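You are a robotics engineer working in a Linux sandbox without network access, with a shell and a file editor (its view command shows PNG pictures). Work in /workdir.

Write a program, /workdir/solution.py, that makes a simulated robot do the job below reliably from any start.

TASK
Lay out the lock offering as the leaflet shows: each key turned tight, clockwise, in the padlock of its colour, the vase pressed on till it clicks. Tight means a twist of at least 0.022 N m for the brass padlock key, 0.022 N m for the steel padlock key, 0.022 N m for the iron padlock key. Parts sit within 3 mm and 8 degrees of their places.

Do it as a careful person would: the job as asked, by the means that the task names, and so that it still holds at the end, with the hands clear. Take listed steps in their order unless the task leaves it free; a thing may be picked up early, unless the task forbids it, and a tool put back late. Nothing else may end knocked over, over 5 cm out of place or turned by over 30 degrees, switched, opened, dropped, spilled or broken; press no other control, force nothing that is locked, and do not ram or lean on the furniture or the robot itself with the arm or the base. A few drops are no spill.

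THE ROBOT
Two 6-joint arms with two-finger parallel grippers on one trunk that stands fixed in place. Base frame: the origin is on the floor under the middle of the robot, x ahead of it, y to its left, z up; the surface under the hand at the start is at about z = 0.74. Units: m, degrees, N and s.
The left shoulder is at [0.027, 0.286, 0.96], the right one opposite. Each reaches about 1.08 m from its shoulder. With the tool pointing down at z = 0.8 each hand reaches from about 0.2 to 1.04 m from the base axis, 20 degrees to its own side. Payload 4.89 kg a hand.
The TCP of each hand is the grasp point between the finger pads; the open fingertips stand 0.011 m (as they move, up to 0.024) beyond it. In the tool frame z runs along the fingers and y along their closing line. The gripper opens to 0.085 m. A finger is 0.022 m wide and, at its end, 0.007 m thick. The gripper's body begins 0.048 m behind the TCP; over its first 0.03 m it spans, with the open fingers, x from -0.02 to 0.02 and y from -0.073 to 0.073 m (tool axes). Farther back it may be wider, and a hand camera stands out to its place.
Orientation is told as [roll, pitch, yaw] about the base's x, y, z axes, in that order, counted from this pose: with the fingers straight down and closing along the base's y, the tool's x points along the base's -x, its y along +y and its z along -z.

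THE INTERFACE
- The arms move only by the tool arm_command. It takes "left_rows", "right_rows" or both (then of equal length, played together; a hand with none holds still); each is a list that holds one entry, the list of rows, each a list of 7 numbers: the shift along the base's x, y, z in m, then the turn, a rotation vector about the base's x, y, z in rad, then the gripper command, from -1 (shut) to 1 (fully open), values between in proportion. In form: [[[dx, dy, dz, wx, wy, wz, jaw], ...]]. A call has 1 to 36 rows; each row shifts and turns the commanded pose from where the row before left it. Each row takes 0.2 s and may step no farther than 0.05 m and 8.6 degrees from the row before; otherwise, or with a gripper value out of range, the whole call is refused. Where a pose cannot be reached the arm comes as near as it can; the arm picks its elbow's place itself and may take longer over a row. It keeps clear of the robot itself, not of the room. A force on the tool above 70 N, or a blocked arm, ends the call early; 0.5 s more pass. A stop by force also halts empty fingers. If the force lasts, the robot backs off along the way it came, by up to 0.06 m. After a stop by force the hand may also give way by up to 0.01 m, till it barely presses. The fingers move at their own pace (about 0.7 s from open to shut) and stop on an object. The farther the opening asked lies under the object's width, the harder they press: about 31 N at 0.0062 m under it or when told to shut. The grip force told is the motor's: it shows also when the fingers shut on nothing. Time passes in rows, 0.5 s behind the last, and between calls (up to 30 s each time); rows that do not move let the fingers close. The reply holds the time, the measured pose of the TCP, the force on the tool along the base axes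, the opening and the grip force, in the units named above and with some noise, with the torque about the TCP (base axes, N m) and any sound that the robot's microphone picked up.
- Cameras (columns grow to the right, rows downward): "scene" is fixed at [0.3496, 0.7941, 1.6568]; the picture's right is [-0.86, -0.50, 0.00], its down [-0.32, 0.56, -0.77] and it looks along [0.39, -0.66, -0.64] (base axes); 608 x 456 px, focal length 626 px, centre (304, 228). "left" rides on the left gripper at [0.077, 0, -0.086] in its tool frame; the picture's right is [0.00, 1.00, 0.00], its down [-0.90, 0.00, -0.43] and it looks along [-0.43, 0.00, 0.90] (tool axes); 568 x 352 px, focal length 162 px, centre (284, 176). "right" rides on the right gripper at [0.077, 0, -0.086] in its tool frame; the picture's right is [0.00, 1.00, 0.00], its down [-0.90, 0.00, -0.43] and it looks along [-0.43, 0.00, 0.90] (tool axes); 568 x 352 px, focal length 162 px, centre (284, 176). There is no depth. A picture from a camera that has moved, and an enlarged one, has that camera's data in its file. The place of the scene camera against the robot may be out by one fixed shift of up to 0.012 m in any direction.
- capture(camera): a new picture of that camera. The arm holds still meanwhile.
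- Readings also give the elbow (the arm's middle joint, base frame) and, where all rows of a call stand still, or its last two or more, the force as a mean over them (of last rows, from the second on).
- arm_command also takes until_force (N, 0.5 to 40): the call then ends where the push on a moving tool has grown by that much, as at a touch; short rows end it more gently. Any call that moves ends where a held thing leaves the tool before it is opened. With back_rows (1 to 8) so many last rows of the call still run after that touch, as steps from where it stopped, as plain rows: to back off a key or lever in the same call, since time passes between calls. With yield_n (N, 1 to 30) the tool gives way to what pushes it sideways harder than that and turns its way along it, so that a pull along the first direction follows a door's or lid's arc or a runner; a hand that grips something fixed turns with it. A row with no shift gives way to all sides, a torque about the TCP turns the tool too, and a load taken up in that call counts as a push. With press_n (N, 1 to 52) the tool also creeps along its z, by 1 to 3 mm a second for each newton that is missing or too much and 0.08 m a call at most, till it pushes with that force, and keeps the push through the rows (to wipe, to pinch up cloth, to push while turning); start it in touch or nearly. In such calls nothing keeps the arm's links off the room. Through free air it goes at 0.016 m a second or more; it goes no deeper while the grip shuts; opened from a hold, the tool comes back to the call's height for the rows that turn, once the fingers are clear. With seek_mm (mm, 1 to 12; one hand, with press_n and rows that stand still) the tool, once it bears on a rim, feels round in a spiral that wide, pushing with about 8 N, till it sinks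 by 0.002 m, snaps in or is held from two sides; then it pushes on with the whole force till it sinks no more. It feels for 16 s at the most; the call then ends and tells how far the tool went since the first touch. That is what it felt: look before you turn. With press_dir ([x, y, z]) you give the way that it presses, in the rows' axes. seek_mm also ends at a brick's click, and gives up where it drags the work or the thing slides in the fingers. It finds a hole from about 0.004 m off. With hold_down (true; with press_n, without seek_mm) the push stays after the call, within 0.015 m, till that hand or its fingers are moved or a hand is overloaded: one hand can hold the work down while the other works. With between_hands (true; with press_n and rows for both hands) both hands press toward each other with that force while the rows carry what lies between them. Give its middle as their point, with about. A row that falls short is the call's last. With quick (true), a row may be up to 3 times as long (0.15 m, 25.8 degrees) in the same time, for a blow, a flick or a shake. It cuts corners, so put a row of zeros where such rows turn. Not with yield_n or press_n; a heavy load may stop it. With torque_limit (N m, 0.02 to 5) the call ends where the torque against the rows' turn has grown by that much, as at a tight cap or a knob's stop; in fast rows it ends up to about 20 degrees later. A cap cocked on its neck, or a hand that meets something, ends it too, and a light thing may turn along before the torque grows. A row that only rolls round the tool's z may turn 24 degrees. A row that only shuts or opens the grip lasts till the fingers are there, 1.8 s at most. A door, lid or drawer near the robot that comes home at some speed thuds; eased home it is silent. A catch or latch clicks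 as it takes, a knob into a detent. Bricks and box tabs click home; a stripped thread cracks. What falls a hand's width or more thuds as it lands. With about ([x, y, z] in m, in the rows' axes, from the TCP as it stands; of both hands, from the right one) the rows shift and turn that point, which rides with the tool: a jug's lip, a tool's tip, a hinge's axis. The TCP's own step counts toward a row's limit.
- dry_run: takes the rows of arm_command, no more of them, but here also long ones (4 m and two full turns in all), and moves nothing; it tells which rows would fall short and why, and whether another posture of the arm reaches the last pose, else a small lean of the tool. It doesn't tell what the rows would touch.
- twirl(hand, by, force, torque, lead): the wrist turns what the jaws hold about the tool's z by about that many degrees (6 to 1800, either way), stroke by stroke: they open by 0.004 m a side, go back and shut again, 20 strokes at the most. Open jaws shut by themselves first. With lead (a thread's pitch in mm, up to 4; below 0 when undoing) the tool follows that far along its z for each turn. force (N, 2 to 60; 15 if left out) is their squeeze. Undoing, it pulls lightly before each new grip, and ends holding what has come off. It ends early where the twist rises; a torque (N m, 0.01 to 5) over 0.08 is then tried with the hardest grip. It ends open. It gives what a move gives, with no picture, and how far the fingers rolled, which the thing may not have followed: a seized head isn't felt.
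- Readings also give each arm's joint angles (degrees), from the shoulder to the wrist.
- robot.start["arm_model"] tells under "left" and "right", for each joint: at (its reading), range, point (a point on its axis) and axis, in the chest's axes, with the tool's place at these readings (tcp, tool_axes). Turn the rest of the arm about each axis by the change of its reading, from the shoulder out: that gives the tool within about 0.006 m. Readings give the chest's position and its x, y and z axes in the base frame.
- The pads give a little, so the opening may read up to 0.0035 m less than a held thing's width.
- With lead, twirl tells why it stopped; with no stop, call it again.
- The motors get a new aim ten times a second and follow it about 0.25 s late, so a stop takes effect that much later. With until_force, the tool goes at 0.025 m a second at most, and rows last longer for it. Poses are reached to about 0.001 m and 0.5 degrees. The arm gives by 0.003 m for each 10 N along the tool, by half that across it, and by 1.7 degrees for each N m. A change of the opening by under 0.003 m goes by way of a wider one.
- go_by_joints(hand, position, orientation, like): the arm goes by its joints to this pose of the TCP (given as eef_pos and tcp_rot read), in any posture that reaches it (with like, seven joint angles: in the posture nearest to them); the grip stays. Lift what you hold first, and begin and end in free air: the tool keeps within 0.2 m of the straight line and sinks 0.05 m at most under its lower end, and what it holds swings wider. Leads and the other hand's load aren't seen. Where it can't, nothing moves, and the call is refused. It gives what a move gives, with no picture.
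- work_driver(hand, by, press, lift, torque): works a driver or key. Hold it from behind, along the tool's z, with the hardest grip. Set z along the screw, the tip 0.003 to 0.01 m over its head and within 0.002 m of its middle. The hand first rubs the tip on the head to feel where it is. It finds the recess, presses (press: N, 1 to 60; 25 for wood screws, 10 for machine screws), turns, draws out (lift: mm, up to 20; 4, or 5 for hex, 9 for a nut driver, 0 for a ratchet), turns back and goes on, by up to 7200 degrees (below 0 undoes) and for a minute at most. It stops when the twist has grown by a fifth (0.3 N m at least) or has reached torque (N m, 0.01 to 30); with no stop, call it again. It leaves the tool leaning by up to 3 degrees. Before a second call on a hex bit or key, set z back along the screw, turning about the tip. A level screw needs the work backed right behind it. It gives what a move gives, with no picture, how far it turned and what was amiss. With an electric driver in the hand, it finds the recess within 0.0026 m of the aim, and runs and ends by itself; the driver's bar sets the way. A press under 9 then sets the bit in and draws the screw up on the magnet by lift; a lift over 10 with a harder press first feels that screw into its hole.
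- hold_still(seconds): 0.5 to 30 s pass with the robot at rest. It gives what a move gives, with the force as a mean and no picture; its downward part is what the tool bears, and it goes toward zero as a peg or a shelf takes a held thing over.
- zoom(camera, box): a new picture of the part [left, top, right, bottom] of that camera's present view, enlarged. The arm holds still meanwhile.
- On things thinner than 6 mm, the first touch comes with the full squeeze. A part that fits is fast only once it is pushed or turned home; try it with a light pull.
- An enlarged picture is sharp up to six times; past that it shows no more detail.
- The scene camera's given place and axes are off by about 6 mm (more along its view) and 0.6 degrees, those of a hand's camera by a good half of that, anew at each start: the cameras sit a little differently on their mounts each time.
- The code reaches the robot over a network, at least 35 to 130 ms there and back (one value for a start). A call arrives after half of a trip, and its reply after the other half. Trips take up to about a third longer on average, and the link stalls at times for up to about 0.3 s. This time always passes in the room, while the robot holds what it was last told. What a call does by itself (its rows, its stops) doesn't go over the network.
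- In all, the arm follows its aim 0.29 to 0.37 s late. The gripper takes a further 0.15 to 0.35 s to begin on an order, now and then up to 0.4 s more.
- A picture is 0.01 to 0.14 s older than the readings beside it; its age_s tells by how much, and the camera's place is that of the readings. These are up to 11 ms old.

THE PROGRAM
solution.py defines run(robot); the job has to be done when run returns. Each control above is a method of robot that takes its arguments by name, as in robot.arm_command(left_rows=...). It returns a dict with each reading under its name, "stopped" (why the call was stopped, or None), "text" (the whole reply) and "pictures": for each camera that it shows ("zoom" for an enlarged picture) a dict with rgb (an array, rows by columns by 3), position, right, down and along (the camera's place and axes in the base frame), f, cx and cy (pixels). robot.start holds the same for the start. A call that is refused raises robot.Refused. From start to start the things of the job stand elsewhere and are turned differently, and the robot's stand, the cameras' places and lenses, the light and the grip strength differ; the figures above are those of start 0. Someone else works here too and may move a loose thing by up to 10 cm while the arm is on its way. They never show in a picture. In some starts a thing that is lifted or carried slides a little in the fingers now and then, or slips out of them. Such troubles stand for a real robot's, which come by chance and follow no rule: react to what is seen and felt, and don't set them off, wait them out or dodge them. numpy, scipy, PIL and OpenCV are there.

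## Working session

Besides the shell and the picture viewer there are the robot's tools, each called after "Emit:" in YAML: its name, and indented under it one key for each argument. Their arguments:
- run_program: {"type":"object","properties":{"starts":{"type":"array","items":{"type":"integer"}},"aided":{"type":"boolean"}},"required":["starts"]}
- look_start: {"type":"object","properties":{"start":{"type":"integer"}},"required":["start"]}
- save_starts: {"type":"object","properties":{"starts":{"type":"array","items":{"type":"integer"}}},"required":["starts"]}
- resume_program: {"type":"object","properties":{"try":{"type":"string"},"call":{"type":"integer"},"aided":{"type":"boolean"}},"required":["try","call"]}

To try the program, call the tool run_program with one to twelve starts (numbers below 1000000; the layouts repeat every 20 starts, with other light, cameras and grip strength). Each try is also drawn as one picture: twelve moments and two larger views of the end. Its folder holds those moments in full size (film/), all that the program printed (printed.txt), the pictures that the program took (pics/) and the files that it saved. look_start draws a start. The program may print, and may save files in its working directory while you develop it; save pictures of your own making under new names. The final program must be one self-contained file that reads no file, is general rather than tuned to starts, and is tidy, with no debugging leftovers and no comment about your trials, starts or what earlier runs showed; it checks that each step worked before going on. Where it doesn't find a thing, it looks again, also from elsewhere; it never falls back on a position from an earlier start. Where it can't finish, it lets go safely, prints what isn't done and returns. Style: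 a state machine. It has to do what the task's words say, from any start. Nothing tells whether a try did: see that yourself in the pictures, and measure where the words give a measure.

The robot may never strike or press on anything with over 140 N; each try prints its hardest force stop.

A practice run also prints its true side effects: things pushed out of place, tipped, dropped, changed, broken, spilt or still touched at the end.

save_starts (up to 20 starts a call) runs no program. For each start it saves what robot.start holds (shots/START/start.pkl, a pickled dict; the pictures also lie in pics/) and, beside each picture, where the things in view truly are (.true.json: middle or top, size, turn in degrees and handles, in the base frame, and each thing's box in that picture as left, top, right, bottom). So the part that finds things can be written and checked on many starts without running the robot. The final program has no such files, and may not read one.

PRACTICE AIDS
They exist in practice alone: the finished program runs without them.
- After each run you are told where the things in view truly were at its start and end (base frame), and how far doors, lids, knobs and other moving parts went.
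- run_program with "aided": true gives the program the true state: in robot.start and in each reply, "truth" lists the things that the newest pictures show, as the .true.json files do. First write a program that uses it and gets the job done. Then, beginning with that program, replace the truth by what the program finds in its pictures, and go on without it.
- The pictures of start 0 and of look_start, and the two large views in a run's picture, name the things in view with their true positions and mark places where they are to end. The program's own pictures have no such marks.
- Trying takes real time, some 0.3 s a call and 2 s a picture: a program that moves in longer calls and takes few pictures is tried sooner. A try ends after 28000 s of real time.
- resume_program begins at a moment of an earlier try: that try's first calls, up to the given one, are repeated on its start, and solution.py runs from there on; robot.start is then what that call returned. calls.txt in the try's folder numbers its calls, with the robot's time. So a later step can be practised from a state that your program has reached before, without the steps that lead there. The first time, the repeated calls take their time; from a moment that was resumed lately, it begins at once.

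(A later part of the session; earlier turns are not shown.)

```bash
cd /workdir && cat src/f_plan.py
```

```text
# --------------------------------------------------------------------------- planning

HOVER = 70.0        # the height over a place from which the hand goes straight down
LEAST_ROOM = 1.2    # the smallest gap that the hand leaves to anything
MOST_LEAN = 68.0


@dataclass(frozen=True)
class Hold:
    """A way to take a shape between the pads: the height of the gripped place on its axis, how far
    the fingertips reach beyond that, its width there, and the opening to come and go with."""
    height: float
    depth: float
    width: float
    opening: float
    cost: float = 0.0
    aside: float = 0.0          # of the gripped place from the pads' middle line
    pitch: float = 0.0          # the tool's lean from the axis that shows the shape best
    spins: tuple = (0,)         # the closing directions that differ on the shape
    endwise: bool = False       # the pads close along the shape's axis
    flat: bool = False          # the fingertips feel their way down to what the part lies on


def spare_holds(height, width, depth=4, aside=6, **options):
    """Shallow holds, also with the pads' corners, for a part that lies badly."""
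    return [Hold(height, depth, width, width + 7, SPARE_COST + depth ** -1 + 0.3 * abs(side), side * aside, **options)
            for side in (0, -1, 1)]


SPARE_COST = 4.0
ALL_ROUND = tuple(range(0, 360, 15))
KEY_BY_FACES = Hold(BOW_HEIGHT, 9, 4, 15, cost=1.0)
KEY_BY_RIM = Hold(BOW_HEIGHT, 12, 24.6, 31.5, pitch=15, spins=(90,))
HOLDS = {
    PADLOCK: [Hold(13, 4.5, 40, 48.5, spins=ALL_ROUND), Hold(14.5, 4, 40, 48, 1.2, spins=ALL_ROUND),
              *spare_holds(9, 40, spins=ALL_ROUND), *spare_holds(3.5, 40, spins=ALL_ROUND)],
    KEY: [KEY_BY_RIM, Hold(BOW_HEIGHT, 7, 24.6, 31.5, 0.6, pitch=15, spins=(90,)), KEY_BY_FACES,
          *spare_holds(BOW_HEIGHT, 4), *spare_holds(BOW_HEIGHT, 24.6, spins=(90,)),
          *spare_holds(BOW_HEIGHT, 24.6, 1.5, 9.5, spins=(90,), flat=True)],
    CUP: [Hold(23, 12, 29.6, 38), Hold(23, 7, 29.6, 38, 0.4), Hold(23, 4, 29.6, 37, 1.0),
          Hold(23, 5, 29.6, 37, 1.5, 5), Hold(23, 5, 29.6, 37, 1.5, -5), *spare_holds(8, 27)],
    VASE: [Hold(23, 8, 21, 30), Hold(23, 4, 21, 30, 0.8),
           Hold(23, 4, 21, 30, 1.2, 5), Hold(23, 4, 21, 30, 1.2, -5),
           *spare_holds(5, 22), *spare_holds(20.5, 41, endwise=True)],
    ROSE: [Hold(43, 12, 35.6, 48, pitch=15), Hold(42, 6, 35.6, 47, 0.6, pitch=15),
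           Hold(38, 4, 35.6, 47, 1.5), *spare_holds(44, 35.6), *spare_holds(10, 5)],
}


@dataclass
class Place:
    """Where a part may be put: a seat in the frame of a base, or on the table if there is none.
    Coming down, the part meets the base at entry above the seat."""
    seat: np.ndarray
    base: Body = None
    entry: float = 0.0

    @property
    def pose(self):
        return self.base.pose @ self.seat if self.base else self.seat


@dataclass
class Plan:
    """An arm, a hold, the tool's pose in the part's frame, and where the part is to go."""
    cost: float
    side: str
    hold: Hold
    grasp: np.ndarray
    place: Place = None
    swing: float = 0.0


def room(world, points, radii, obstacles):
    """The least gap, up to 15, from each row of balls to the table and the obstacles."""
    radii = np.broadcast_to(radii, points.shape[:-1])
    gaps = points[..., 2] - world.table - radii
    rows, columns = np.indices(gaps.shape).reshape(2, -1)
    points, radii = points.reshape(-1, 3), radii.ravel()
    for body in obstacles:
        skin = body.skin
        near = np.arange(len(points))
        for axis in (2, 1, 0):
            low, high = skin[:, axis].min() - 15, skin[:, axis].max() + 15
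            near = near[(points[near, axis] + radii[near] > low) & (points[near, axis] - radii[near] < high)]
        if len(near):
            at = rows[near], columns[near]
            gaps[at] = np.minimum(gaps[at], body.distance(points[near]) - radii[near])
    return gaps.min(axis=-1).clip(None, 15)


def arm_balls(side, tools, opening, load=None):
    """The hand, the wrist and a body held in the tool frame, as balls for each tool pose."""
    balls = hand_balls(round(opening))
    if load:
        balls = np.vstack([balls, np.insert(load.skin[::3], 3, 1.0, axis=1)])
    points = np.einsum('nij,mj->nmi', tools[:, :3, :3], balls[:, :3]) + tools[:, None, :3, 3]
    return np.concatenate([points, posture(side, tools)[3]], axis=1), np.r_[balls[:, 3], 62, 62, 62]


def lowest(side, tools, opening, load=None):
    points, radii = arm_balls(side, tools, opening, load)
    return np.min(points[..., 2] - radii, axis=1)


@lru_cache(maxsize=None)
def grasps_of(shape, hold):
    """Tool poses in the shape's frame, in rows of those that are alike to it, and each row's cost."""
    kinds = list(itertools.product(np.arange(-180, 180, 7.5), hold.spins))
    place = shift(z=hold.height) @ turn(X, 90 * hold.endwise)
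    reach = shift(hold.aside, 0, hold.depth - fingertip(hold.width))
    grasps = np.array([place @ tool_turn(spin, pitch) @ reach for pitch, spin in kinds])
    costs = np.array([hold.cost + min(abs(pitch - hold.pitch), 20) / 15 for pitch, _ in kinds])
    return like_turns(shape) @ grasps[:, None], costs


@lru_cache(maxsize=None)
def like_turns(shape):
    return np.array([turn(Z, 360 * k / shape.symmetry) for k in range(shape.symmetry)])


def grasp_costs(world, side, part, pose, grasps, hold):
    """What each grasp of the part at a pose costs; infinite if the hand cannot come and go so."""
    tools = pose @ grasps.reshape(-1, 4, 4)
    lean = angle_between(tools[:, :3, 2], -Z)
    spare = np.minimum(reserve(side, tools), reserve(side, shift(z=HOVER) @ tools))
    gaps = np.where((lean < MOST_LEAN) & (spare > 6), 15.0, -np.inf)
    others = world.bodies(part)
    stages = [(0, hold.width, others)] + [(lift, hold.opening, [*others, Body(part.shape, pose)])
                                          for lift in (0, 8, 20, 40, HOVER)]
    for lift, opening, obstacles in stages:
        clear = gaps > LEAST_ROOM
        if clear.any():
            balls = arm_balls(side, shift(z=lift + 2 * hold.flat) @ tools[clear], opening)
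            gaps[clear] = np.minimum(gaps[clear], room(world, *balls, obstacles))
    costs = (lean / 30) ** 2 + ((30 - spare).clip(0) / 24) ** 2 + (3.2 - gaps).clip(0)
    return np.where(gaps > LEAST_ROOM, costs, np.inf).reshape(grasps.shape[:-2])


def cheapest(plans):
    return min((plan for plan in plans if np.isfinite(plan.cost)), key=lambda plan: plan.cost, default=None)


def plan_transfer(world, part, places):
    """The best way to take the part from where it is to one of the places, or None."""
    plans = []
    for hold, side in itertools.product(HOLDS[part.shape], SIDES):
        if any(plan.cost < hold.cost for plan in plans):
            continue
        grasps, costs = grasps_of(part.shape, hold)
        taking = grasp_costs(world, side, part, part.pose, grasps, hold)
        for tool in part.failed_grasps:
            if gap_between(tool, part.pose) < 60:
                alike = np.trace(inverse(tool)[:3, :3] @ (part.pose @ grasps)[..., :3, :3], axis1=-2, axis2=-1)
                taking += 2 * (alike > 2.8)
        usable = np.isfinite(taking.min(axis=1))
        grasps, costs, taking = grasps[usable], costs[usable], taking[usable]
        for place in places if usable.any() else ():
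            leaving = grasp_costs(world, side, part, place.pose, grasps, hold)
            totals = costs + taking.min(axis=1) + leaving.min(axis=1)
            row = np.argmin(totals)
            plans.append(Plan(totals[row], side, hold, grasps[row, np.argmin(taking[row])], place))
    return cheapest(plans)


def plan_release(world, part, plan, grasp, places):
    """The best place, and the best of the like turns, to put down a part that is held by grasp."""
    grasps = like_turns(part.shape) @ grasp
    plans = []
    for place in places:
        costs = grasp_costs(world, plan.side, part, place.pose, grasps, plan.hold)
        costs += [np.linalg.norm(rotation_between(part.pose @ grasp, place.pose @ other)) / 300
                  for other in grasps]
        plans.append(Plan(costs.min(), plan.side, plan.hold, grasps[np.argmin(costs)], place))
    return cheapest(plans)


def plan_stroke(world, key, wanted, active):
    """The grasp with which the key is best turned clockwise, by as much of wanted as can be."""
    plans = []
    for side, hold in itertools.product(SIDES, (KEY_BY_FACES, KEY_BY_RIM)):
        grasps = grasps_of(KEY, hold)[0].reshape(-1, 4, 4)
        grasps = grasps[angle_between(grasps[:, :3, 2], -Z) < 40]
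        worst = np.zeros(len(grasps))
        for swing in np.linspace(0, wanted, int(wanted / 9) + 2):
            worst = np.maximum(worst, grasp_costs(world, side, key, key.pose @ turn(Z, -swing), grasps, hold))
            grasps, worst = grasps[np.isfinite(worst)], worst[np.isfinite(worst)]
            if not len(grasps):
                break
            if swing == wanted or 20 < swing < wanted - 45:
                cost = worst.min() + 2.5 * (hold is KEY_BY_RIM) + 0.3 * (side != active)
                cost += (swing < wanted) * (1 + 3 * (1 - swing / wanted))
                plans.append(Plan(cost, side, hold, grasps[np.argmin(worst)], swing=swing))
    return cheapest(plans)


def free_spots(world, part):
    """Level points with room all round that both arms reach well, best first and well apart."""
    x, y = np.meshgrid(np.arange(430, 800, 15.0), np.arange(-330, 331, 15.0))
    points = np.c_[x.ravel(), y.ravel(), np.zeros(x.size)]
    points[:, 2] = world.ground(points)
    points = points[(np.abs(world.board_inset(points)) > 50) & world.on_table(points)]
    free = np.min([np.linalg.norm(points[:, None, :2] - body.middle[:2], axis=-1)[:, 0] - 25
                   for body in world.parts if body is not part]
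                  + [world.dish_distance(points) - DISH_RADIUS, world.leaflet.distance(points)]
                  + [solid.distance(carry(inverse(world.board.pose), points)) for solid in BOARD.solids[1:]],
                  axis=0)
    scores = free.clip(None, 110) - 0.15 * np.linalg.norm(points[:, :2] - (560, 0), axis=1)
    found = []
    for index in np.argsort(-scores):
        if free[index] > 45 and all(np.linalg.norm(points[index] - other) > 120 for other in found):
            found.append(points[index])
    return found[:3]


def lying_places(shape, spot):
    tilt = min(shape.rests, key=lambda rest: abs(rest - 90))
    return [Place(shift(*spot) @ pose) for pose in resting_turns(shape, tilt, 12)]


def upright_places(world, part, spot):
    """Where the part can be left standing: at a spot on the table, or, a key, in the rack."""
    if part.shape is KEY:
        places = [Place(slot, world.board, 14) for slot in RACK_SLOTS]
        return [place for place in places
                if all(other.distance(place.pose[None, :3, 3] + 20 * Z)[0] > 8 for other in world.parts if other is not part)]
    return [Place(shift(*spot) @ pose) for pose in resting_turns(part.shape, 0, 1 if part.shape.symmetry > 2 else 12)]


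def plan_rest(world, part):
    """A move to a free spot that makes the part easier to place: stood up there if that can be
    done, else laid there so that it can be stood up next."""
    spots = free_spots(world, part)
    for spot in spots:
        plan = plan_transfer(world, part, upright_places(world, part, spot))
        if plan:
            return plan
    for spot in spots:
        upright, start = upright_places(world, part, spot)[::3], part.pose
        handy = []
        for place in lying_places(part.shape, spot):
            part.pose = place.pose
            handy += [place] if plan_transfer(world, part, upright) else []
        part.pose = start
        plan = plan_transfer(world, part, handy)
        if plan:
            return plan
    return None


def route(world, arm, target, opening, load=None, but=()):
    """Poses that take the hand to a target over and round everything, or None."""
    obstacles = world.bodies(*but)
    ends = np.array([arm.pose, target])
    needed = min(12, room(world, *arm_balls(arm.side, ends, opening, load), obstacles).min() - 2)
    floor = min(world.table + 58, lowest(arm.side, ends, opening, load).min() - 2)
    for height, back in itertools.product((0, 170, 230, 310), (0, 60, 160)):
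        corners = [shift(-back, 0, max(0, world.table + height - end[2, 3])) @ end for end in ends]
        stops = [arm.pose, *corners, target]
        way = [pose for a, b in zip(stops, stops[1:]) if not np.allclose(a, b)
               for pose in [a, *straight_way(arm.side, a, b, 30 if load else 42)]][1:] or [target]
        poses = np.array(way)
        if (reserve(arm.side, poses).min() > min(0, reserve(arm.side, ends).min() - 1)
                and lowest(arm.side, poses, opening, load).min() > floor
                and room(world, *arm_balls(arm.side, poses, opening, load), obstacles).min() > needed):
            return way
    return None


def viewpoints(world, side, point, distance, wish, earlier=(), but=()):
    """Tool poses from which the camera sees a point between the open fingers, best first: near the
    wished yaw (from the arm's heading) and lean, and from another side than the earlier views."""
    yaws, leans = (grid.ravel() for grid in np.meshgrid(np.arange(-165, 180, 15), np.arange(-30, 41, 10)))
    target = CAMERA_MOUNT[:3, 3] + distance * np.array([-0.342, 0, 0.94])
    poses = np.array([shift(*point) @ tool_turn(yaw, lean) @ shift(*-target) for yaw, lean in zip(yaws, leans)])
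    usable = (reserve(side, poses) > 6) & (lowest(side, poses, FULL_OPENING) > world.table + 66)
    usable &= room(world, *arm_balls(side, poses, FULL_OPENING), world.bodies()) > 12
    eyes = (poses @ CAMERA_MOUNT)[:, :3, 3]
    heading = posture(side, shift(*point) @ DOWN)[2]
    costs = np.abs(wrap(yaws - heading - wish[0])) + 2.0 * np.abs(leans - wish[1])
    for view in earlier:
        costs += 6 * (34 - angle_between(eyes - point, view.eye - point)).clip(0)
    sight = point + unit(eyes - point)[:, None] * np.arange(24, 150, 6)[:, None]
    costs += 12 * (12 - room(world, sight, 0.0, world.bodies(*but))).clip(0)
    return poses[usable][np.argsort(costs[usable])]
```

```bash
cd /workdir && sed -n 1,330p src/g_job.py
```

```text
# --------------------------------------------------------------------------- the job

STEPS = [(PADLOCK, METALS), (KEY, METALS), (CUP, FILLS), (VASE, ('',)), (ROSE, ('',))]
STILL_THERE = 0.36      # the share of its edges that shows a body where it was expected
MOST_SETBACKS, MOST_SEARCHES, MOST_STEPS = 6, 3, 400
KEY_TRAVEL = 180.0      # degrees from where a key goes in to its stop
KEY_TWIST = 0.06        # newton metres that show a key to be at its stop, well over the 0.022 asked
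PUSHES = {PADLOCK: 4, KEY: 6, CUP: 4, VASE: 15, ROSE: 6}      # newtons that a part is seated with
# Sets of views, each as the hand's yaw from its arm's heading, its lean, and the camera's distance.
TWO_SIDES, OTHER_SIDES = [(-45, 0, 185), (45, 10, 185)], [(-115, 15, 200), (0, 25, 200), (115, 15, 200)]


class State(Enum):
    SURVEY = auto()
    CALIBRATE = auto()
    SEARCH = auto()
    CHOOSE = auto()
    PREPARE = auto()
    PICK = auto()
    BRING = auto()
    PUT = auto()
    VERIFY = auto()
    TIGHTEN = auto()
    STRAIGHTEN = auto()
    RECOVER = auto()
    REVIEW = auto()
    FINISH = auto()
    DONE = auto()


class Setback(Exception):
    """A step did not go as planned."""


def parking(side):
    return shift(450, SIDES[side] * 520, 1030) @ DOWN


def within_reach(side, pose):
    """The pose, drawn back toward the robot as far as the arm needs."""
    while reserve(side, pose) < 8 and pose[0, 3] > 400:
        pose = shift(-10) @ pose
    return pose


class Job:
    """The state machine; each state is the method of its name and returns the next state."""

    def __init__(self, robot):
        self.robot, self.world = robot, World()
        self.arms = {side: Arm(robot, side) for side in SIDES}
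        self.arm = self.arms['left']
        self.part = self.plan = None
        self.grasp = None           # the tool's pose in the frame of the part that it holds
        self.wide_views, self.calibrated = [], False
        self.tiles = []             # points still to look at for a part that is missing
        self.doubted = []           # bodies to look at again before going on
        self.setbacks, self.searches, self.reviews = Counter(), Counter(), 0

    def run(self):
        state = State.SURVEY
        for step in itertools.count():
            if step == MOST_STEPS:
                state = State.FINISH
            try:
                state = getattr(self, state.name.lower())()
            except (Setback, self.robot.Refused) as trouble:
                name = self.part.name if self.part else 'the search'
                print(f'{name}, {state.name.lower()}: {trouble}')
                self.setbacks[name] += 1
                hopeless = self.setbacks[name] > MOST_SETBACKS + 3
                state = State.DONE if state is State.FINISH else State.FINISH if hopeless else State.RECOVER
            if state is State.DONE:
                return self.report()

    def report(self):
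        undone = [f'{colour} {shape.name}'.strip() for shape, colours in STEPS for colour in colours
                  if not self.is_done(self.world.find(shape, colour))]
        print('Not done: ' + ', '.join(undone) if undone else 'The lock offering is laid out.')

    @staticmethod
    def is_done(part):
        return bool(part and part.base and (part.fast or part.shape not in (KEY, VASE)))

    # ----- moving

    @property
    def load(self):
        """The held part in the tool's frame."""
        return None if self.grasp is None else Body(self.part.shape, inverse(self.grasp))

    @property
    def idle(self):
        return next(arm for arm in self.arms.values() if arm is not self.arm)

    def send_idle(self, target):
        """Move the idle arm, if there is a way; tells whether it is at the target."""
        if gap_between(self.idle.pose, target) > 20:
            self.idle.opening = FULL_OPENING
            self.idle.follow(route(self.world, self.idle, target, FULL_OPENING) or [])
        return gap_between(self.idle.pose, target) < 20

    def park_idle(self):
        if not self.send_idle(parking(self.idle.side)):
            raise Setback('the idle arm is in the way')

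    def follow(self, poses, **options):
        """Move the working arm; tells whether a stop that was asked for came."""
        stopped = self.arm.follow(poses, **options)
        if self.load:
            self.world.move(self.part, self.arm.pose @ self.load.pose)
            if self.arm.width < max(1.5, 0.7 * self.plan.hold.width):
                self.grasp = None
                raise Setback('it slipped out of the fingers')
        if stopped and not options:
            raise Setback(f'the arm stopped ({stopped})')
        return bool(stopped)

    def move(self, pose, step=25.0, **options):
        return self.follow(straight_way(self.arm.side, self.arm.pose, pose, step), **options)

    def settle(self, pose):
        """Go to a pose nearby and trim what the move leaves over."""
        for _ in range(5):
            if (gap_between(self.arm.pose, pose) < 0.45
                    and np.linalg.norm(rotation_between(self.arm.pose, pose)) < 0.6):
                break
            self.move(pose, 12)

    def try_travel(self, target, opening=FULL_OPENING):
        """Go over everything to a target, if there is a way."""
        if gap_between(self.arm.pose, target) > 80:
            self.park_idle()
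        if not self.load:
            self.arm.opening = opening
        way = route(self.world, self.arm, target, self.arm.width if self.load else opening,
                    self.load, [self.part, *self.world.riders(self.part)] if self.load else [])
        if way:
            self.follow(way)
            if gap_between(self.arm.pose, target) > 12:
                raise Setback('the arm fell short')
        return bool(way)

    def travel(self, target, opening=FULL_OPENING):
        if not self.try_travel(target, opening):
            raise Setback('there is no clear way')

    def rise(self):
        """Straight up, gently at first, till the hand and its load are over the loose parts."""
        start = self.arm.pose
        low = lowest(self.arm.side, start[None], self.arm.width, self.load)[0]
        height = self.world.ground(start[:3, 3]) + HOVER - low if self.world.dish else 0
        if height > 5:
            height = max(height, HOVER - 15)
            self.follow([shift(z=z) @ start for z in (2, 5, 10, 16, 24, 36, (36 + height) / 2, height)])

    def let_go(self):
        self.grasp = None
        self.arm.grip(max(self.plan.hold.opening, self.arm.width + 6))
        self.rise()

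    # ----- looking

    def arm_for(self, point):
        """The working arm if it reaches a point with ease, else the nearer one."""
        distance = {side: np.linalg.norm((point - SHOULDER * [1, sign, 1])[:2]) for side, sign in SIDES.items()}
        return self.arm.side if distance[self.arm.side] < 860 else min(distance, key=distance.get)

    def inspect(self, point, span, but=(), wishes=TWO_SIDES, side=None):
        """Close views of a point from several sides."""
        self.arm = self.arms[side or self.arm_for(point)]
        views = []
        for *wish, distance in wishes:
            poses = (pose for farther in (0, 70, 160) for pose in viewpoints(
                self.world, self.arm.side, point, distance + farther, wish, views, but)[:4])
            if any(self.try_travel(pose) for pose in poses):
                views.append(self.arm.look(point, span))
        if not views:
            raise Setback('there is no place to look from')
        return views

    def track(self, body, views, spread=LEVEL, tolerances=COARSE):
        """Refit a body near its last pose; tells whether it is still there."""
        others = self.world.bodies(body)
        fitted = fit(body, views, spread, others, tolerances)
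        there = support(fitted, views, others) > STILL_THERE
        if there:
            self.world.move(body, fitted.pose)
        return there

    def look_across(self, point):
        """The idle hand's view of a point under the working hand, in a list that may be empty."""
        side = self.idle.side
        pose = within_reach(side, shift(point[0] - 40, point[1] + SIDES[side] * 360, self.world.table + 270) @ DOWN)
        if not self.send_idle(pose):
            return []
        view = self.idle.look(point, 90)
        view.screens.append(Body(hand_shape(round(self.arm.width)), self.arm.pose))
        return [view]

    def track_load(self, view, doubtful=False):
        """Find how the part lies in the fingers now. One view does not tell that of the rose,
        whose round head can swivel any way between the pads."""
        part, axes, others = self.part, view.tool[:3, :3], self.world.bodies(self.part)
        swivels = part.shape is ROSE
        expected = Body(part.shape, self.arm.pose @ self.load.pose)
        views = [view] + (self.look_across(expected.middle) if swivels or doubtful else [])
        body = fit(expected, views, (1.0, 0.4, 1.0, 1.5, 4, 1.5), others, axes=axes)
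        found, total = evidence(body, views, others)
        if found < 0.6 * total or swivels:
            pinch, angles = carry(expected.pose, self.plan.hold.height * Z), range(-24, 25, 6)
            guesses = [Body(part.shape, shift(z=-drop) @ turn_about(pinch, axes @ (x, y, 0)) @ expected.pose)
                       for drop, x, y in itertools.product((0, 4, 8), angles if swivels else (0,), angles)]
            guesses.sort(key=lambda guess: -merit(guess, views, others, 1.0))
            slid = max((fit(guess, views, (2, 1, 2, 5, 8, 3), others, COARSE, axes) for guess in guesses[:6]),
                       key=lambda other: merit(other, views, others))
            if merit(slid, views, others) > merit(body, views, others) + 0.05 * total:
                body = slid
        if support(body, views, others) > 0.3:
            part.pose, self.grasp = body.pose, inverse(body.pose) @ self.arm.pose

    def look_wide(self, centre, offsets):
        """A wide view with each hand from each offset ahead of a centre."""
        views = []
        for side in sorted(SIDES, key=lambda side: side != self.arm.side):
            self.arm = self.arms[side]
            for ahead, aside, height in offsets:
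                pose = shift(centre[0] + ahead, centre[1] + SIDES[side] * aside, TABLE_LEVEL + height) @ DOWN
                if self.try_travel(within_reach(side, pose)):
                    views.append(self.arm.capture())
        return views

    # ----- finding things

    def survey(self):
        """Find the board, the leaflet and the dish, and take wide views of the table."""
        world = self.world
        round_ = self.searches['table'] % 3
        self.searches['table'] += 1
        if not world.board:
            world.board = find_board(self.look_wide((610 + 90 * round_, 0), [(0, 200, 310)]), world.table)
        if not world.board:
            raise Setback('the board is not in sight')
        offsets = [[(-125, 230, 310), (140, 230, 310)], [(-220, 120, 230), (10, 330, 230), (200, 330, 290)],
                   [(-230, 330, 280), (-30, 100, 290), (190, 130, 320)]][round_]
        views = self.wide_views = self.look_wide(world.board.pose[:3, 3], offsets)
        world.board.pose = (find_board(views, world.table) or world.board).pose
        world.leaflet = find_leaflet(views, world.board)
        world.wall = Body(WALL, shift(world.board.pose[0, 3] + WALL_BEHIND_BOARD, 0, world.table))
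        self.locate_dish()
        return State.SEARCH if self.calibrated else State.CALIBRATE

    def locate_dish(self):
        world = self.world
        if self.calibrated and self.track(world.dish, self.inspect(world.dish.middle, 190, world.bodies())):
            return
        near = world.dish.pose[:3, 3] if world.dish else world.board.pose[:3, 3] + BOARD_HEIGHT * Z
        view = min(self.wide_views, key=lambda view: np.linalg.norm(view.project(near) - view.size * (0.5, 0.3)))
        dish, score = find_dish(view, near, 140)
        if score < 0.3 - 0.01 * len(world.riders(world.dish)):
            raise Setback('the dish is not in sight')
        if not world.dish:
            world.dish = dish
        elif world.riders(world.dish):
            world.move(world.dish, min((dish.pose @ turn(Z, third) for third in (0, 120, 240)),
                                       key=lambda pose: abs(wrap(yaw_of(pose) - yaw_of(world.dish.pose)))))
        else:
            world.dish.pose = dish.pose

    def calibrate(self):
        """Find how each camera sits on its hand, from views of the empty dish."""
        world = self.world
        wishes = [(0, -20, 330), (-100, 0, 200), (0, 20, 165), (100, 0, 200), (40, 20, 380)]
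        for side in sorted(SIDES, key=lambda side: side != self.arm.side):
            views = self.inspect(world.dish.pose[:3, 3] + DISH_FLOOR * Z, 190, [world.dish], wishes, side)
            dish = world.dish
            for tolerances in ((5, 3.5, 2.5, 1.6), COARSE):
                dish = fit(dish, views, (30, 30, 0.5, 0.05, 0.05, 30), (), tolerances, calibrate=True)
            if support(dish, views) < 0.45:
                self.arm.mount_error = IDENTITY
                raise Setback('the dish does not fit its pictures')
            dish = dish_turn(dish, views[0])
            world.dish.pose = shift(*dish.pose[:2, 3], world.table + BOARD_HEIGHT) @ turn(Z, yaw_of(dish.pose))
        world.board = fit(world.board, self.wide_views, LEVEL, world.bodies(world.board), (3, 2, 1))
        world.leaflet = fit(world.leaflet, self.wide_views, LEVEL, (), (3, 2))
        self.calibrated = True
        return State.SEARCH

    def missing(self):
        return [shape for shape, colours in STEPS if len(self.world.all_of(shape)) < len(colours)]

    def add(self, body, views):
        part = Part(body.shape, body.pose)
        part.note_colour(views, self.world.bodies())
        self.world.parts.append(part)

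    def search_rack(self):
        world = self.world
        slots = [Body(KEY, world.board.pose @ slot) for slot in RACK_SLOTS]
        views = self.inspect(slots[1].middle, 140, [world.board])
        self.track(world.board, views)
        for slot in RACK_SLOTS:
            key = Body(KEY, world.board.pose @ slot)
            if all(gap_between(key.pose, other.pose) > 20 for other in world.all_of(KEY)):
                key = fit(key, views, (8, 8, 0.3, 2, 2, 8), world.bodies(), COARSE)
                if support(key, views, world.bodies()) > 0.45:
                    self.add(key, views)

    def search(self):
        """Look closely at each spot that nothing known explains, then over the table tile by tile,
        till all parts are found."""
        world = self.world
        if KEY in self.missing():
            self.search_rack()
        self.tiles = self.tiles or tiles_round(world, world.dish.middle)
        tried = []
        while self.missing() and self.tiles and len(tried) < 30:
            candidates = [(score - np.linalg.norm(point - self.arm.pose[:3, 3]) / 3000, point)
                          for view in self.wide_views for score, point in spots(world, view)
                          if all(np.linalg.norm((point - other)[:2]) > 22 for other in tried)]
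            point = max(candidates, key=lambda candidate: candidate[0])[1] if candidates else self.tiles.pop(0)
            views = self.inspect(point, 125 if candidates else 150)
            body, _ = recognise(world, views, point, self.missing(), 32 if candidates else 45)
            tried.append(body.middle if body else point)
            if body:
                self.add(body, views)
        return State.CHOOSE

    def verify(self):
        """Look for the part round its last place, twice if need be; if it is gone, search anew."""
```

```bash
cd /workdir && sed -n 331,640p src/g_job.py
```

```text
        world, part = self.world, self.part
        point = np.r_[part.middle[:2], min(part.middle[2], world.ground(part.middle) + 35)]
        for wishes in (TWO_SIDES, OTHER_SIDES):
            views = self.inspect(point, 150, [part, *world.riders(part)], wishes)
            if world.dish_distance(point) < DISH_FLOOR_RADIUS and not self.track(world.dish, views):
                continue
            body = self.refind(part, views, point)
            if body:
                world.move(part, body.pose)
                part.note_colour(views, world.bodies(part))
                return self.judge()
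        print(f'{part.name}: not where it was')
        world.remove(part)
        self.tiles = tiles_round(world, point)
        return State.SURVEY

    def refind(self, part, views, point):
        """The part as the views show it: at its last pose if that fits well, else anywhere near."""
        world, place = self.world, self.home(part)
        if place and place.base.shape is PADLOCK and self.near(part, place):
            self.track(place.base, views)
        others = world.bodies(part)
        body, score = best_fit([part], views, RESTING, others, tolerances=COARSE)
        seated = place and self.near(body, place) and gap_between(body.pose, part.pose) < 5
        if score < (0.45 if seated else 0.6):
            other, other_score = recognise(world, views, point, [part.shape], 45, [part])
            if other and other_score > score + 0.05 or score < (0.3 if seated and part.shape is KEY else 0.42):
                return other
        return body if seated else settled(world, body, views, others)

    # ----- deciding

    def home(self, part):
        """The part's place in the offering; None while what it goes on is not there."""
        world = self.world
        if part.shape is KEY:
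            place = Place(shift(z=PADLOCK_HEIGHT - KEY_DEPTH), world.find(PADLOCK, part.colour), KEY_DEPTH)
        elif part.shape is ROSE:
            place = Place(shift(z=ROSE_SEAT), world.find(VASE), 23)
        elif part.shape is VASE:
            return Place(shift(z=VASE_SEAT), world.dish, 9.5)
        else:
            return Place(seat_frame(part.colour), world.dish, 7) if part.colour else None
        return place if self.is_done(place.base) else None

    def choose(self):
        """Take up the first thing in the leaflet's order that is not done."""
        world = self.world
        self.part = None
        while self.doubted:
            body = self.doubted.pop()
            if body in world.parts:
                self.part = body
                return State.VERIFY
            if body in (world.dish, world.board):
                return State.SURVEY
        for shape, colours in STEPS:
            if shape in self.missing() and self.searches[shape.name] < MOST_SEARCHES:
                self.searches[shape.name] += 1
                return State.SURVEY
            world.name_colours(shape, colours)
            waiting = [part for part in world.all_of(shape) if not self.is_done(part)
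                       and self.home(part) and self.setbacks[part.name] < MOST_SETBACKS]
            if waiting:
                self.part = min(waiting, key=lambda part: (not part.base, self.setbacks[part.name] // 2))
                return State.TIGHTEN if shape is KEY and self.part.base else State.PREPARE
        return State.REVIEW

    def misfit(self, part):
        """How far a part is from its place: sideways, upward, tilted and turned."""
        offset = inverse(self.home(part).pose) @ part.pose
        turned = wrap(yaw_of(offset), 360 / part.shape.symmetry) if part.shape.symmetry < 24 else 0.0
        mark = ROSE_HEAD * Z if part.shape is ROSE else part.shape.middle
        miss = carry(offset, mark) - mark
        return np.linalg.norm(miss[:2]), miss[2], tilt_of(offset), turned

    @staticmethod
    def near(body, place):
        return np.linalg.norm((body.middle - carry(place.pose, body.shape.middle))[:2]) < 6

    def judge(self):
        """Decide from the part's measured pose whether it is seated, and what it needs next."""
        part, place = self.part, self.home(self.part)
        if not place:
            return State.CHOOSE
        aside, above, tilt, turned = self.misfit(part)
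        loose = part.shape is ROSE
        if aside > 2.6 + 3.4 * loose or abs(above) > 2.2 + 2 * loose or tilt > 5 + 15 * loose or (
                part.shape is PADLOCK and abs(turned) > 20):
            part.base, part.turned, part.fast = None, 0.0, False
            return State.CHOOSE
        part.base = place.base
        if loose or part.shape is KEY:
            part.pose = place.pose @ turn(Z, yaw_of(inverse(place.pose) @ part.pose))
        print(f'{part.name}: {aside:.1f} mm off, {above:.1f} mm up, tilted {tilt:.1f}, turned {turned:.1f}')
        if part.shape is KEY:
            part.turned += wrap(-turned - part.turned, 180)
            part.fast &= part.turned > KEY_TRAVEL - 8
            if part.fast:
                self.part = part.base
                return self.judge()
        if part.shape is PADLOCK and (abs(turned) > 3 or aside > 1.9) and self.setbacks['turning ' + part.name] < 3:
            self.setbacks['turning ' + part.name] += 1
            return State.STRAIGHTEN
        return State.CHOOSE

    def prepare(self):
        """Plan the way to the part's place, or first to a rest from which that can be reached."""
        world, part = self.world, self.part
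        direct = plan_transfer(world, part, [self.home(part)]) if part.shades or part.shape is not CUP else None
        tipped = tilt_of(part.pose) > 45 and part.shape is not ROSE
        awkward = not direct or (tipped or direct.hold.cost > SPARE_COST) and self.setbacks[part.name] < 4
        self.plan = (plan_rest(world, part) if awkward else None) or direct
        if not self.plan:
            raise Setback('no grasp on it is clear')
        if self.plan is not direct:
            self.setbacks[part.name] += 0.5
        return State.PICK

    # ----- handling

    def take_hold(self):
        """Come over the part, look at it once more, go down and grip it."""
        part, plan = self.part, self.plan
        planned = part.pose @ plan.grasp
        self.arm = self.arms[plan.side]
        self.travel(shift(z=HOVER) @ planned, plan.hold.opening)
        marker = part.base if part.shape is KEY and part.base else part
        if not self.track(marker, [self.arm.look(marker.middle, 85)]):
            raise Setback('it is not where it was')
        tool = part.pose @ plan.grasp
        if gap_between(tool, planned) > 5:
            raise Setback('it has moved')
        part.failed_grasps.append(tool)
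        if self.move(shift(z=30) @ tool, 6, until_force=6):
            raise Setback('something is in the way')
        self.settle(shift(z=30) @ tool)
        sink = 2.5 * plan.hold.flat
        if self.move(shift(z=-sink) @ tool, 3.5, until_force=4) and (self.arm.pose - tool)[2, 3] > sink - 0.5:
            raise Setback('the fingers met something')
        self.settle(shift(z=(self.arm.pose - tool)[2, 3] + 0.7) @ tool if sink else tool)
        self.arm.grip(0)
        if not max(1.5, plan.hold.width - 4.2) < self.arm.width < plan.hold.width + 3:
            raise Setback(f'the fingers closed to {self.arm.width:.1f} mm')
        part.failed_grasps.pop()

    def pick(self):
        self.take_hold()
        self.grasp = inverse(self.part.pose) @ self.arm.pose
        self.part.base, self.part.fast = None, False
        self.rise()
        return State.BRING

    def bring(self):
        """Carry the part over its place, and look at both."""
        place = self.plan.place
        for _ in range(3):
            plan = plan_release(self.world, self.part, self.plan, self.grasp, [place])
            if not plan:
                raise Setback('it cannot be put there as it lies in the fingers')
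            self.grasp = plan.grasp
            self.travel(shift(z=HOVER) @ place.pose @ self.grasp)
            self.track_load(self.arm.look(self.part.middle, 80))
            span = 90 if place.base in self.world.parts else 170
            if place.base and not self.track(place.base, [self.arm.look(place.pose[:3, 3], span)]):
                self.doubted.append(place.base)
                raise Setback(f'the {place.base.shape.name} is not where it was')
            if gap_between(self.arm.pose, shift(z=HOVER) @ place.pose @ self.grasp) < 6:
                break
        return State.PUT

    def lower(self, attempt):
        """Line the part up just over its place and let it down; tells how far above it stays."""
        part, place = self.part, self.plan.place
        over = shift(z=place.entry + 4)
        if self.move(over @ place.pose @ self.grasp, 6, until_force=5):
            return np.inf
        view = self.arm.look((part.middle + place.pose[:3, 3]) / 2, 95)
        self.track_load(view, doubtful=attempt > 0)
        if place.base:
            self.track(place.base, [view], (0.3, 0.3, 0.1, 0.1, 0.1, 0.5), FINE)
        seat = place.pose @ self.grasp
        self.settle(over @ seat)
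        push = PUSHES[part.shape] if place.base else 3
        self.move(shift(z=-push / 3 - 1) @ seat, 1.5, until_force=push)
        if attempt > 1 and place.entry and (self.arm.pose - seat)[2, 3] > 2:
            self.follow([], rest=4, press_n=max(push, 6), seek_mm=4, press_dir=[0, 0, -1])
        return (self.arm.pose - seat)[2, 3]

    def put(self):
        part, place = self.part, self.plan.place
        pressing = part.shape is VASE and place.base is self.world.dish
        self.arm.sounds.clear()
        for attempt in range(4):
            above = self.lower(attempt)
            clicked = any('snap' in sound or 'click' in sound for sound in self.arm.sounds)
            if clicked if pressing else above < (8 if part.shape is ROSE or not place.base else 2):
                break
            self.follow([shift(z=z) @ self.arm.pose for z in (2, 5, 9)])
        else:
            raise Setback(f'it stays {above:.1f} mm above its place')
        part.fast = pressing
        self.let_go()
        self.world.move(part, place.pose)
        return State.VERIFY

    def tighten(self):
        """One stroke of the key, clockwise; near the end in small steps, till the twist is there."""
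        key = self.part
        self.plan = plan_stroke(self.world, key, max(30.0, KEY_TRAVEL + 18 - key.turned), self.arm.side)
        if not self.plan:
            raise Setback('no grasp on it is clear')
        self.take_hold()
        self.move(shift(z=-1.2) @ self.arm.pose, 0.6, until_force=3)
        start, swing = self.arm.pose, self.plan.swing
        axle = carry(start @ inverse(self.plan.grasp), (0, 0, BOW_HEIGHT))

        def swung():
            return swing / 2 + wrap(-yaw_of(self.arm.pose @ inverse(start)) - swing / 2)

        free = float(np.clip(KEY_TRAVEL - 10 - key.turned, 0, swing))
        angles = np.r_[np.arange(free, 0, -5.0)[::-1], np.arange(free + 0.8, swing, 0.8)]
        self.follow([turn_about(axle, Z, -angle) @ start for angle in angles], rest=0, torque_limit=0.08)
        twist = self.arm.twist(axle)
        for _ in range(40):
            if twist > KEY_TWIST or swung() > swing - 1:
                break
            self.follow([turn_about(axle, Z, -0.5) @ self.arm.pose])
            twist = self.arm.twist(axle)
        key.pose = turn_about(axle, Z, -swung()) @ key.pose
        key.turned, key.fast = key.turned + swung(), twist > KEY_TWIST
        print(f'{key.name}: turned by {swung():.0f} degrees, to a twist of {twist:.3f} N m')
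        self.setbacks[key.name] += 0.5
        self.let_go()
        return State.VERIFY

    def straighten(self):
        """Set a padlock that its key has dragged round back in line with its seat."""
        part, place = self.part, self.home(self.part)
        self.plan = plan_transfer(self.world, part, [place])
        if not self.plan:
            return State.CHOOSE
        self.take_hold()
        start, end = self.arm.pose, place.pose @ inverse(part.pose) @ self.arm.pose
        self.follow(straight_way(self.arm.side, start, shift(z=0.5) @ end, 0.5, 1.5))
        self.world.move(part, place.pose)
        self.let_go()
        return State.VERIFY

    def recover(self):
        """After a setback: put down what is held, get clear, and look again."""
        world, part = self.world, self.part
        if self.load:
            self.rise()
            spots = free_spots(world, part)
            upright = [place for spot in spots for place in upright_places(world, part, spot)]
            lying = [place for spot in spots for place in lying_places(part.shape, spot)]
            plan = (plan_release(world, part, self.plan, self.grasp, upright)
                    or plan_release(world, part, self.plan, self.grasp, lying))
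            if plan and self.setbacks[part.name] <= MOST_SETBACKS + 1:
                self.plan = plan
                return State.BRING
        self.get_clear()
        return State.VERIFY if part else State.SURVEY

    def get_clear(self):
        """Set down what is held where the hand is, open the fingers and rise."""
        if self.load:
            self.move(shift(z=self.world.table - self.arm.pose[2, 3]) @ self.arm.pose, 3, until_force=3)
        if self.arm.opening == 0:
            self.let_go()
        self.rise()

    # ----- ending

    def review(self):
        """Look over the whole dish, and go back to whatever does not seem to be in its place."""
        world = self.world
        self.reviews += 1
        if self.reviews > 3:
            return State.FINISH
        views = self.inspect(world.dish.pose[:3, 3] + 40 * Z, 190, world.bodies(),
                             [(-70, 5, 200), (0, -10, 200), (70, 5, 200)])
        if not self.track(world.dish, views):
            return State.SURVEY
        for part in world.riders(world.dish):
            if part.fast:
                continue
            seen = fit(part, views, STANDING, world.bodies(part), COARSE)
            turned = part.shape.symmetry < 24 and abs(yaw_of(seen.pose @ inverse(part.pose))) > 4
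            moved = gap_between(seen.pose, part.pose) > (5 if part.shape is ROSE else 2)
            if turned or moved or support(seen, views, world.bodies(part)) < STILL_THERE:
                self.doubted.append(part)
        return State.CHOOSE if self.doubted else State.FINISH

    def finish(self):
        self.get_clear()
        self.park_idle()
        self.travel(parking(self.arm.side))
        return State.DONE


def run(robot):
    Job(robot).run()
```

```bash
cd /workdir/dev && cat spy.py chaos.py rec.py r1.py r2.py r3.py
```

```text
# ======== development only
import time as _time, pickle as _pickle, os as _os
_T = {}
_LOG = open('log.txt', 'w', buffering=1)
_print = print
def print(*a): _print(*a, file=_LOG)
_VIEWS = []
def _carried(o, t): return max(o['centre'][2], t['centre'][2]) > .8 and abs(o['centre'][2] - t['centre'][2]) > .003 and np.hypot(*np.subtract(o['centre'], t['centre'])[:2]) < .006
def _note(r):
    for t in (r.get('truth') or []):
        o = _T.get(t['name'])
        if o and not t['name'].endswith(_HELD[0]) and not _carried(o, t) and (np.linalg.norm(np.subtract(o['centre'], t['centre'])) > .006 or abs(o['tilt'] - t['tilt']) > 15):
            print(f"   TRUTH {t['name']} {o['centre']} y{o['yaw']} t{o['tilt']} -> {t['centre']} y{t['yaw']} t{t['tilt']}")
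        _T[t['name']] = t
_HELD = ['?']
class _Spy:
    def __init__(s, robot): s.r, s.start, s.Refused, s.n, s.t = robot, robot.start, robot.Refused, 0, 0; _note(robot.start)
    def __getattr__(s, k):
        f = getattr(s.r, k)
        def g(**kw):
            r = f(**kw); s.n += 1; _note(r); s.t = r.get('t', s.t)
            if r.get('stopped') or r.get('heard'):
                side = 'left' if 'left_rows' in kw else 'right'
                print(f"   #{s.n} stop={str(r.get('stopped'))[:75]} heard={r.get('heard')} F={r.get(side+'_contact_force')} M={r.get(side+'_torque')} z={r[side+'_eef_pos'][2]} w={r[side+'_grip_width']}")
            return r
        return g
def _show(p): return f"({p[0,3]:.1f},{p[1,3]:.1f},{p[2,3]:.1f}) yaw {yaw_of(p):.1f} tilt {tilt_of(p):.1f}"
def _err(b):
    name = b.shape.name
    ts = [t for n, t in _T.items() if name in n and ('key' in n) == (name == 'key')]
    if not ts: return ''
    c = carry(b.pose, {'padlock': (10, 0, 9), 'key': (0, 0, 23.1), 'dish': (0, 0, 20.5)}.get(name, b.shape.middle))
    t = min(ts, key=lambda t: np.linalg.norm(1e3 * np.array(t['centre']) - c))
    return f" err {(c - 1e3 * np.array(t['centre'])).round(1)} [{t['name']} yaw {t['yaw']} tilt {t['tilt']}]"
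def _wrap_state(name):
    f = getattr(Job, name)
    def g(self):
        t0 = _time.process_time(); print(f"== {name} #{self.robot.n} t={self.robot.t:.0f} {self.part.name if self.part else ''}")
        _HELD[0] = (self.part.name.replace(' key', ' padlock key') if self.part and (name in ('bring', 'put')) else '?')
        r = f(self); p = self.plan
        if name in ('prepare', 'tighten', 'straighten') and p:
            a = self.part.pose @ p.grasp
            print(f"   plan {p.side} cost {p.cost:.1f} hold {p.hold.height},{p.hold.depth},{p.hold.aside},{p.hold.width} lean {180-tilt_of(a):.0f} swing {p.swing:.0f} to {_show(p.place.pose) if p.place else ''} cpu {_time.process_time()-t0:.1f}")
        if name in ('search',):
            for b in self.world.parts: print('   ', b.shape.name, _show(b.pose), _err(b), np.round(b.shades).tolist())
        if name in ('verify', 'pick', 'bring') and self.part: print('   ', _show(self.part.pose), _err(self.part), f'w {self.arm.width:.1f}')
        if name in ('calibrate', 'survey'): print('   dish', _show(self.world.dish.pose), _err(self.world.dish), [a.mount_error[:3, 3].round(1) for a in self.arms.values()])
        return r
    setattr(Job, name, g)
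for _s in State:
    if _s.name not in ('DONE', 'CHOOSE'): _wrap_state(_s.name.lower())
def _dump(job, views, bodies, tag):
    for v in views:
        im = v.rgb[..., ::-1].clip(0, 255).astype(np.uint8).copy()
        for b in bodies:
            for p in v.outline(b, job.world.bodies(*[q for q in job.world.bodies() if q.shape is b.shape and gap_between(q.pose, b.pose) < 15]))[2]:
                cv2.circle(im, tuple(np.rint(p * 16).astype(int)), 10, (0, 255, 0), -1, cv2.LINE_AA, 4)
        cv2.putText(im, f'{job.robot.n} {tag}', (3, 18), 0, .6, (0, 255, 255), 2)
        _os.makedirs('dbg', exist_ok=True); _VIEWS.append(0); cv2.imwrite(f'dbg/{job.robot.n:04d}_{len(_VIEWS):03d}.jpg', im)
_track, _track_load, _judge, _inspect = Job.track, Job.track_load, Job.judge, Job.inspect
def _t(self, body, views, *a):
    b = body.pose; r = _track(self, body, views, *a); sc = support(body, views, self.world.bodies(body))
    print(f"   track {body.shape.name} {r} {sc:.2f} d {(body.pose - b)[:3, 3].round(1)} {wrap(yaw_of(body.pose @ inverse(b))):.1f}" + _err(body).split('[' + body.shape.name)[0][:26])
    _event('track', views, _snap(self), body=(body.shape.name, body.pose)); _dump(self, views[-1:], [body], f'track {sc:.2f}'); return r
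def _tl(self, view, **k):
    b = self.load.pose; self._across = []; g = self.grasp; snap = _snap(self); _track_load(self, view, **k); vs = [view] + self._across; a = self.load.pose; sc = support(self.part, vs, self.world.bodies(self.part))
    print(f"   load {sc:.2f} d {(a - b)[:3, 3].round(1)} rot {rotation_between(b, a).round(1)}" + _err(self.part))
    _dump(self, vs, [self.part], f'load {sc:.2f}'); _event('load', vs, snap, body=(self.part.shape.name, self.part.pose), expected=self.arm.pose @ inverse(g))
_la = Job.look_across
def _l(self, p): self._across = _la(self, p); return self._across
Job.look_across = _l
_REC = {'views': {}, 'events': []}
_JOB = []
def _snap(job): return [(b.shape.name, b.pose, getattr(b, 'colour', ''), bool(getattr(b, 'base', None))) for b in job.world.bodies()]
def _event(kind, views, snap, **k): _REC['events'].append(dict(kind=kind, views=[v.call for v in views], world=snap, truth=dict(_T), **k))
_vo = Arm.view_of
def _v(self, picture):
    v = _vo(self, picture); v.call = self.robot.n
    _REC['views'][v.call] = dict(jpg=cv2.imencode('.jpg', picture['rgb'][..., ::-1], [1, 95])[1], f=picture['f'], cx=picture['cx'], cy=picture['cy'], nominal=v.nominal, mount=self.mount_error, width=self.width, side=self.side)
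    return v
Arm.view_of = _v
def _i(self, *a, **k):
    self._views = _inspect(self, *a, **k); return self._views
def _j(self):
    sc = support(self.part, self._views, self.world.bodies(self.part)); print(f'   judge {sc:.2f}')
    _dump(self, self._views, [self.part], f'judge {sc:.2f}'); _event('judge', self._views, _snap(self), body=(self.part.shape.name, self.part.pose)); return _judge(self)
Job.track, Job.track_load, Job.judge, Job.inspect = _t, _tl, _j, _i
_rec = recognise
def recognise(world, views, point, *a):
    b, s = _rec(world, views, point, *a); _event('recognise', views, _snap(_JOB[0]), point=point, body=b and (b.shape.name, b.pose), shapes=[x.name for x in a[0]]); print(f"   recognise {np.round(point)} {b.shape.name if b else None} {s:.2f}"); return b, s
def run(robot):
    t0 = _time.process_time(); spy = _Spy(robot)
    _JOB.append(Job(spy))
    try: _JOB[0].run()
    finally:
        print(f'calls {spy.n} t {spy.t:.0f} cpu {_time.process_time()-t0:.0f}')
        spy.capture(camera='scene'); _REC['truth'] = _T; _pickle.dump(_REC, open('rec.pkl', 'wb'))
        _print(*[l for l in open('log.txt').read().splitlines() if l.startswith(('Not done', 'The lock', 'calls'))])

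# ======== development only: let parts go on purpose, to practise the recovery
_ODDS = {'key': 1.0, 'padlock': 0.35, 'cup': 0.4, 'vase': 0.7, 'rose': 0.7}
_DROPPED = set()
_RNG = np.random.default_rng()
_bring = Job.bring
def _b(self):
    part, arm = self.part, self.arm
    if part.name not in _DROPPED:
        _DROPPED.add(part.name)
        if _RNG.random() < _ODDS[part.shape.name]:
            plan = plan_release(self.world, part, self.plan, self.grasp, [self.plan.place])
            way = plan and route(self.world, arm, shift(z=HOVER) @ plan.place.pose @ plan.grasp, arm.width, self.load, [part]) or []
            n = int(len(way) * max(0, _RNG.uniform(-0.3, 1.0)))
            jaw = 2 * (arm.width + 8) / 85 - 1
            poses = way[:n + 3] + [(way or [arm.pose])[:n + 3][-1]] * 2
            rows = [[*(b - a)[:3, 3] / 1000, *np.radians(rotation_between(a, b)), -1 if k < n - 2 else jaw] for k, (a, b) in enumerate(zip([arm.pose, *poses], poses))]
            arm.read(self.robot.arm_command(**{arm.side + '_rows': [np.array(rows[:36], float).tolist()]}))
            print(f'   CHAOS drop {part.name} at row {n} of {len(way)} {_show(arm.pose)}')
            arm.follow([], rest=5); self.follow([])
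    return _bring(self)
Job.bring = _b
# recorded runs: views and worlds
import sys,glob,pickle; sys.path.insert(0,'/workdir/dev')
from ds import *
cv2.setNumThreads(1)
SH={s.name:s for s in (BOARD,DISH,LEAFLET,WALL,KEY,PADLOCK,CUP,VASE,ROSE)}
_R={}
def rec(d):
    if d not in _R: _R[d]=pickle.load(open(f'/workdir/runs/{d}/rec.pkl','rb'))
    return _R[d]
def view(R,n):
    v=R['views'][n]; a=FA(v['side']); a.mount_error=v['mount']; a.width=v['width']
    w=View(dict(rgb=cv2.imdecode(v['jpg'],1)[...,::-1],f=v['f'],cx=v['cx'],cy=v['cy']),v['nominal'],a); w.call=n; return w
def world_of(e):
    w=World()
    for n,p,c,b in e['world']:
        if n in ('board','dish','leaflet','wall'): setattr(w,n,Body(SH[n],p))
        else: w.parts.append(Part(SH[n],p,colour=c)); w.parts[-1].seated=b
    for p in w.parts:
        if p.seated: p.base=w.find(PADLOCK,p.colour) if p.shape is KEY else w.find(VASE) if p.shape is ROSE else w.dish
    return w
def centre(b): return carry(b.pose,{'padlock':(10,0,9),'key':(0,0,23.1)}.get(b.shape.name,b.shape.middle))
def unknown(e,w,slack=6):
    """true parts that the world does not have"""
    return {n:t for n,t in e['truth'].items() if shape_of(n) and not any(p.shape is shape_of(n) and np.linalg.norm(centre(p)-1e3*np.array(t['centre']))<slack for p in w.parts)}
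from rec import *
import os
for d in sorted(os.path.basename(x) for x in glob.glob('/workdir/runs/'+sys.argv[1])):
    R=rec(d); S={}
    for i,e in enumerate(R['events']):
        if e['kind']!='recognise' or e['views'][0]<85: continue
        w=world_of(e); hit=None
        for n,t in unknown(e,w).items():
            c=1e3*np.array(t['centre']); key=(n,tuple(np.round(c/4)))
            if shape_of(n).name not in e['shapes']: continue
            S.setdefault(key,[t,w,[]])
            if np.abs(c-e['point'])[:2].max()<38:
                ok=e['body'] and e['body'][0]==shape_of(n).name and np.linalg.norm(centre(Body(SH[e['body'][0]],e['body'][1]))-c)
                S[key][2].append(f"{i}{'+' if ok and ok<4 else '~' if ok and ok<30 else '-'}")
        if e['body']:
            b=Body(SH[e['body'][0]],e['body'][1]); dist=min(np.linalg.norm(centre(b)-1e3*np.array(t['centre'])) for n,t in e['truth'].items() if shape_of(n) is b.shape)
            if dist>4: print(d,'FALSE',i,b.shape.name,show(b.pose),f'{dist:.0f}')
    for (n,_),(t,w,l) in S.items():
        c=1e3*np.array(t['centre']); print(d,n,carry(inverse(w.board.pose),c).round()-(0,0,0),f"R{w.dish_distance(c):.0f} tilt {t['tilt']}",' '.join(l[:9]))
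# pick the best centred events for each fallen part -> cases.pkl, and a montage
from rec import *
import os
cases=[]
for d in sorted(os.path.basename(x) for p in sys.argv[1].split(',') for x in glob.glob('/workdir/runs/'+p)):
    R=rec(d); S={}
    for i,e in enumerate(R['events']):
        if e['kind']!='recognise' or e['views'][0]<85 or len(e['views'])<2: continue
        w=world_of(e)
        for n,t in unknown(e,w).items():
            c=1e3*np.array(t['centre']); key=(n,tuple(np.round(c/12)))
            off=np.abs(c-e['point'])[:2].max()
            if shape_of(n).name in e['shapes'] and off<34: S.setdefault(key,[]).append((off,i))
    for (n,_),l in S.items():
        seen=[]
        for off,i in sorted(l):
            p=R['events'][i]['point']
            if all(np.linalg.norm((p-q)[:2])>15 for q in seen) and len(seen)<2: seen.append(p); cases.append((d,i,n,len(seen)))
pickle.dump(cases,open('cases.pkl','wb')); print(len(cases))
ims=[]
for d,i,n,k in cases:
    if k>1 or sys.argv[2] not in n: continue
    R=rec(d); e=R['events'][i]; t=e['truth'][n]; c=1e3*np.array(t['centre'])
    for vn in e['views'][:2]:
        v=view(R,vn); s=v.pixel_size(c); half=42/s; p=v.project(c)
        M=np.array([[100/half,0,100-p[0]*100/half],[0,100/half,100-p[1]*100/half]])
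        im=cv2.warpAffine(v.rgb[...,::-1],M,(200,200),flags=cv2.INTER_CUBIC).clip(0,255).astype(np.uint8)
        cv2.putText(im,f"{d[9:]}:{i} t{t['tilt']}",(2,12),0,.45,(0,255,255),1); ims.append(im)
while len(ims)%8: ims.append(ims[0]*0)
cv2.imwrite('/workdir/v/m.png',np.vstack([np.hstack(ims[i:i+8]) for i in range(0,len(ims),8)]))
# run recognise on the cases of r2.py
from rec import *
import time
from multiprocessing import Pool
def job(c):
    d,i,n,k=c; R=rec(d); e=R['events'][i]; w=world_of(e); t=e['truth'][n]; sh=shape_of(n); c=1e3*np.array(t['centre']); vs=[view(R,x) for x in e['views']]
    but=[p for p in w.parts if p.shape is sh and min(np.linalg.norm(centre(p)-1e3*np.array(u['centre'])) for m,u in e['truth'].items() if shape_of(m) is sh)>6]
    t0=time.time(); b,s=recognise(w,vs,e['point'],[sh],45,but); dt=time.time()-t0
    if b: n2=min((m for m in e['truth'] if shape_of(m) is sh),key=lambda m:np.linalg.norm(centre(b)-1e3*np.array(e['truth'][m]['centre']))); t=e['truth'][n2]; c=1e3*np.array(t['centre'])
    err=np.linalg.norm(centre(b)-c) if b else 99; ok=err<3 and abs(tilt_of(b.pose)-t['tilt'])<8
    return ok,f"{'ok ' if ok else 'BAD'} {d[4:]}:{i} {n} s {s:.2f} err {err:.1f} tilt {tilt_of(b.pose) if b else 0:.0f}/{t['tilt']} R{w.dish_distance(c):.0f} {dt:.0f}s",b and b.pose,s
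if __name__=='__main__':
    C=[c for c in pickle.load(open('cases.pkl','rb')) if len(sys.argv)<2 or sys.argv[1] in c[2]]
    O=Pool(2).map(job,C,4); pickle.dump((C,O),open('found.pkl','wb'))
    for o in O:
        if not o[0] or o[3]<.52: print(o[1])
    print(len(O),sum(o[0] for o in O),np.sort([o[3] for o in O if o[0]]).round(2))
```

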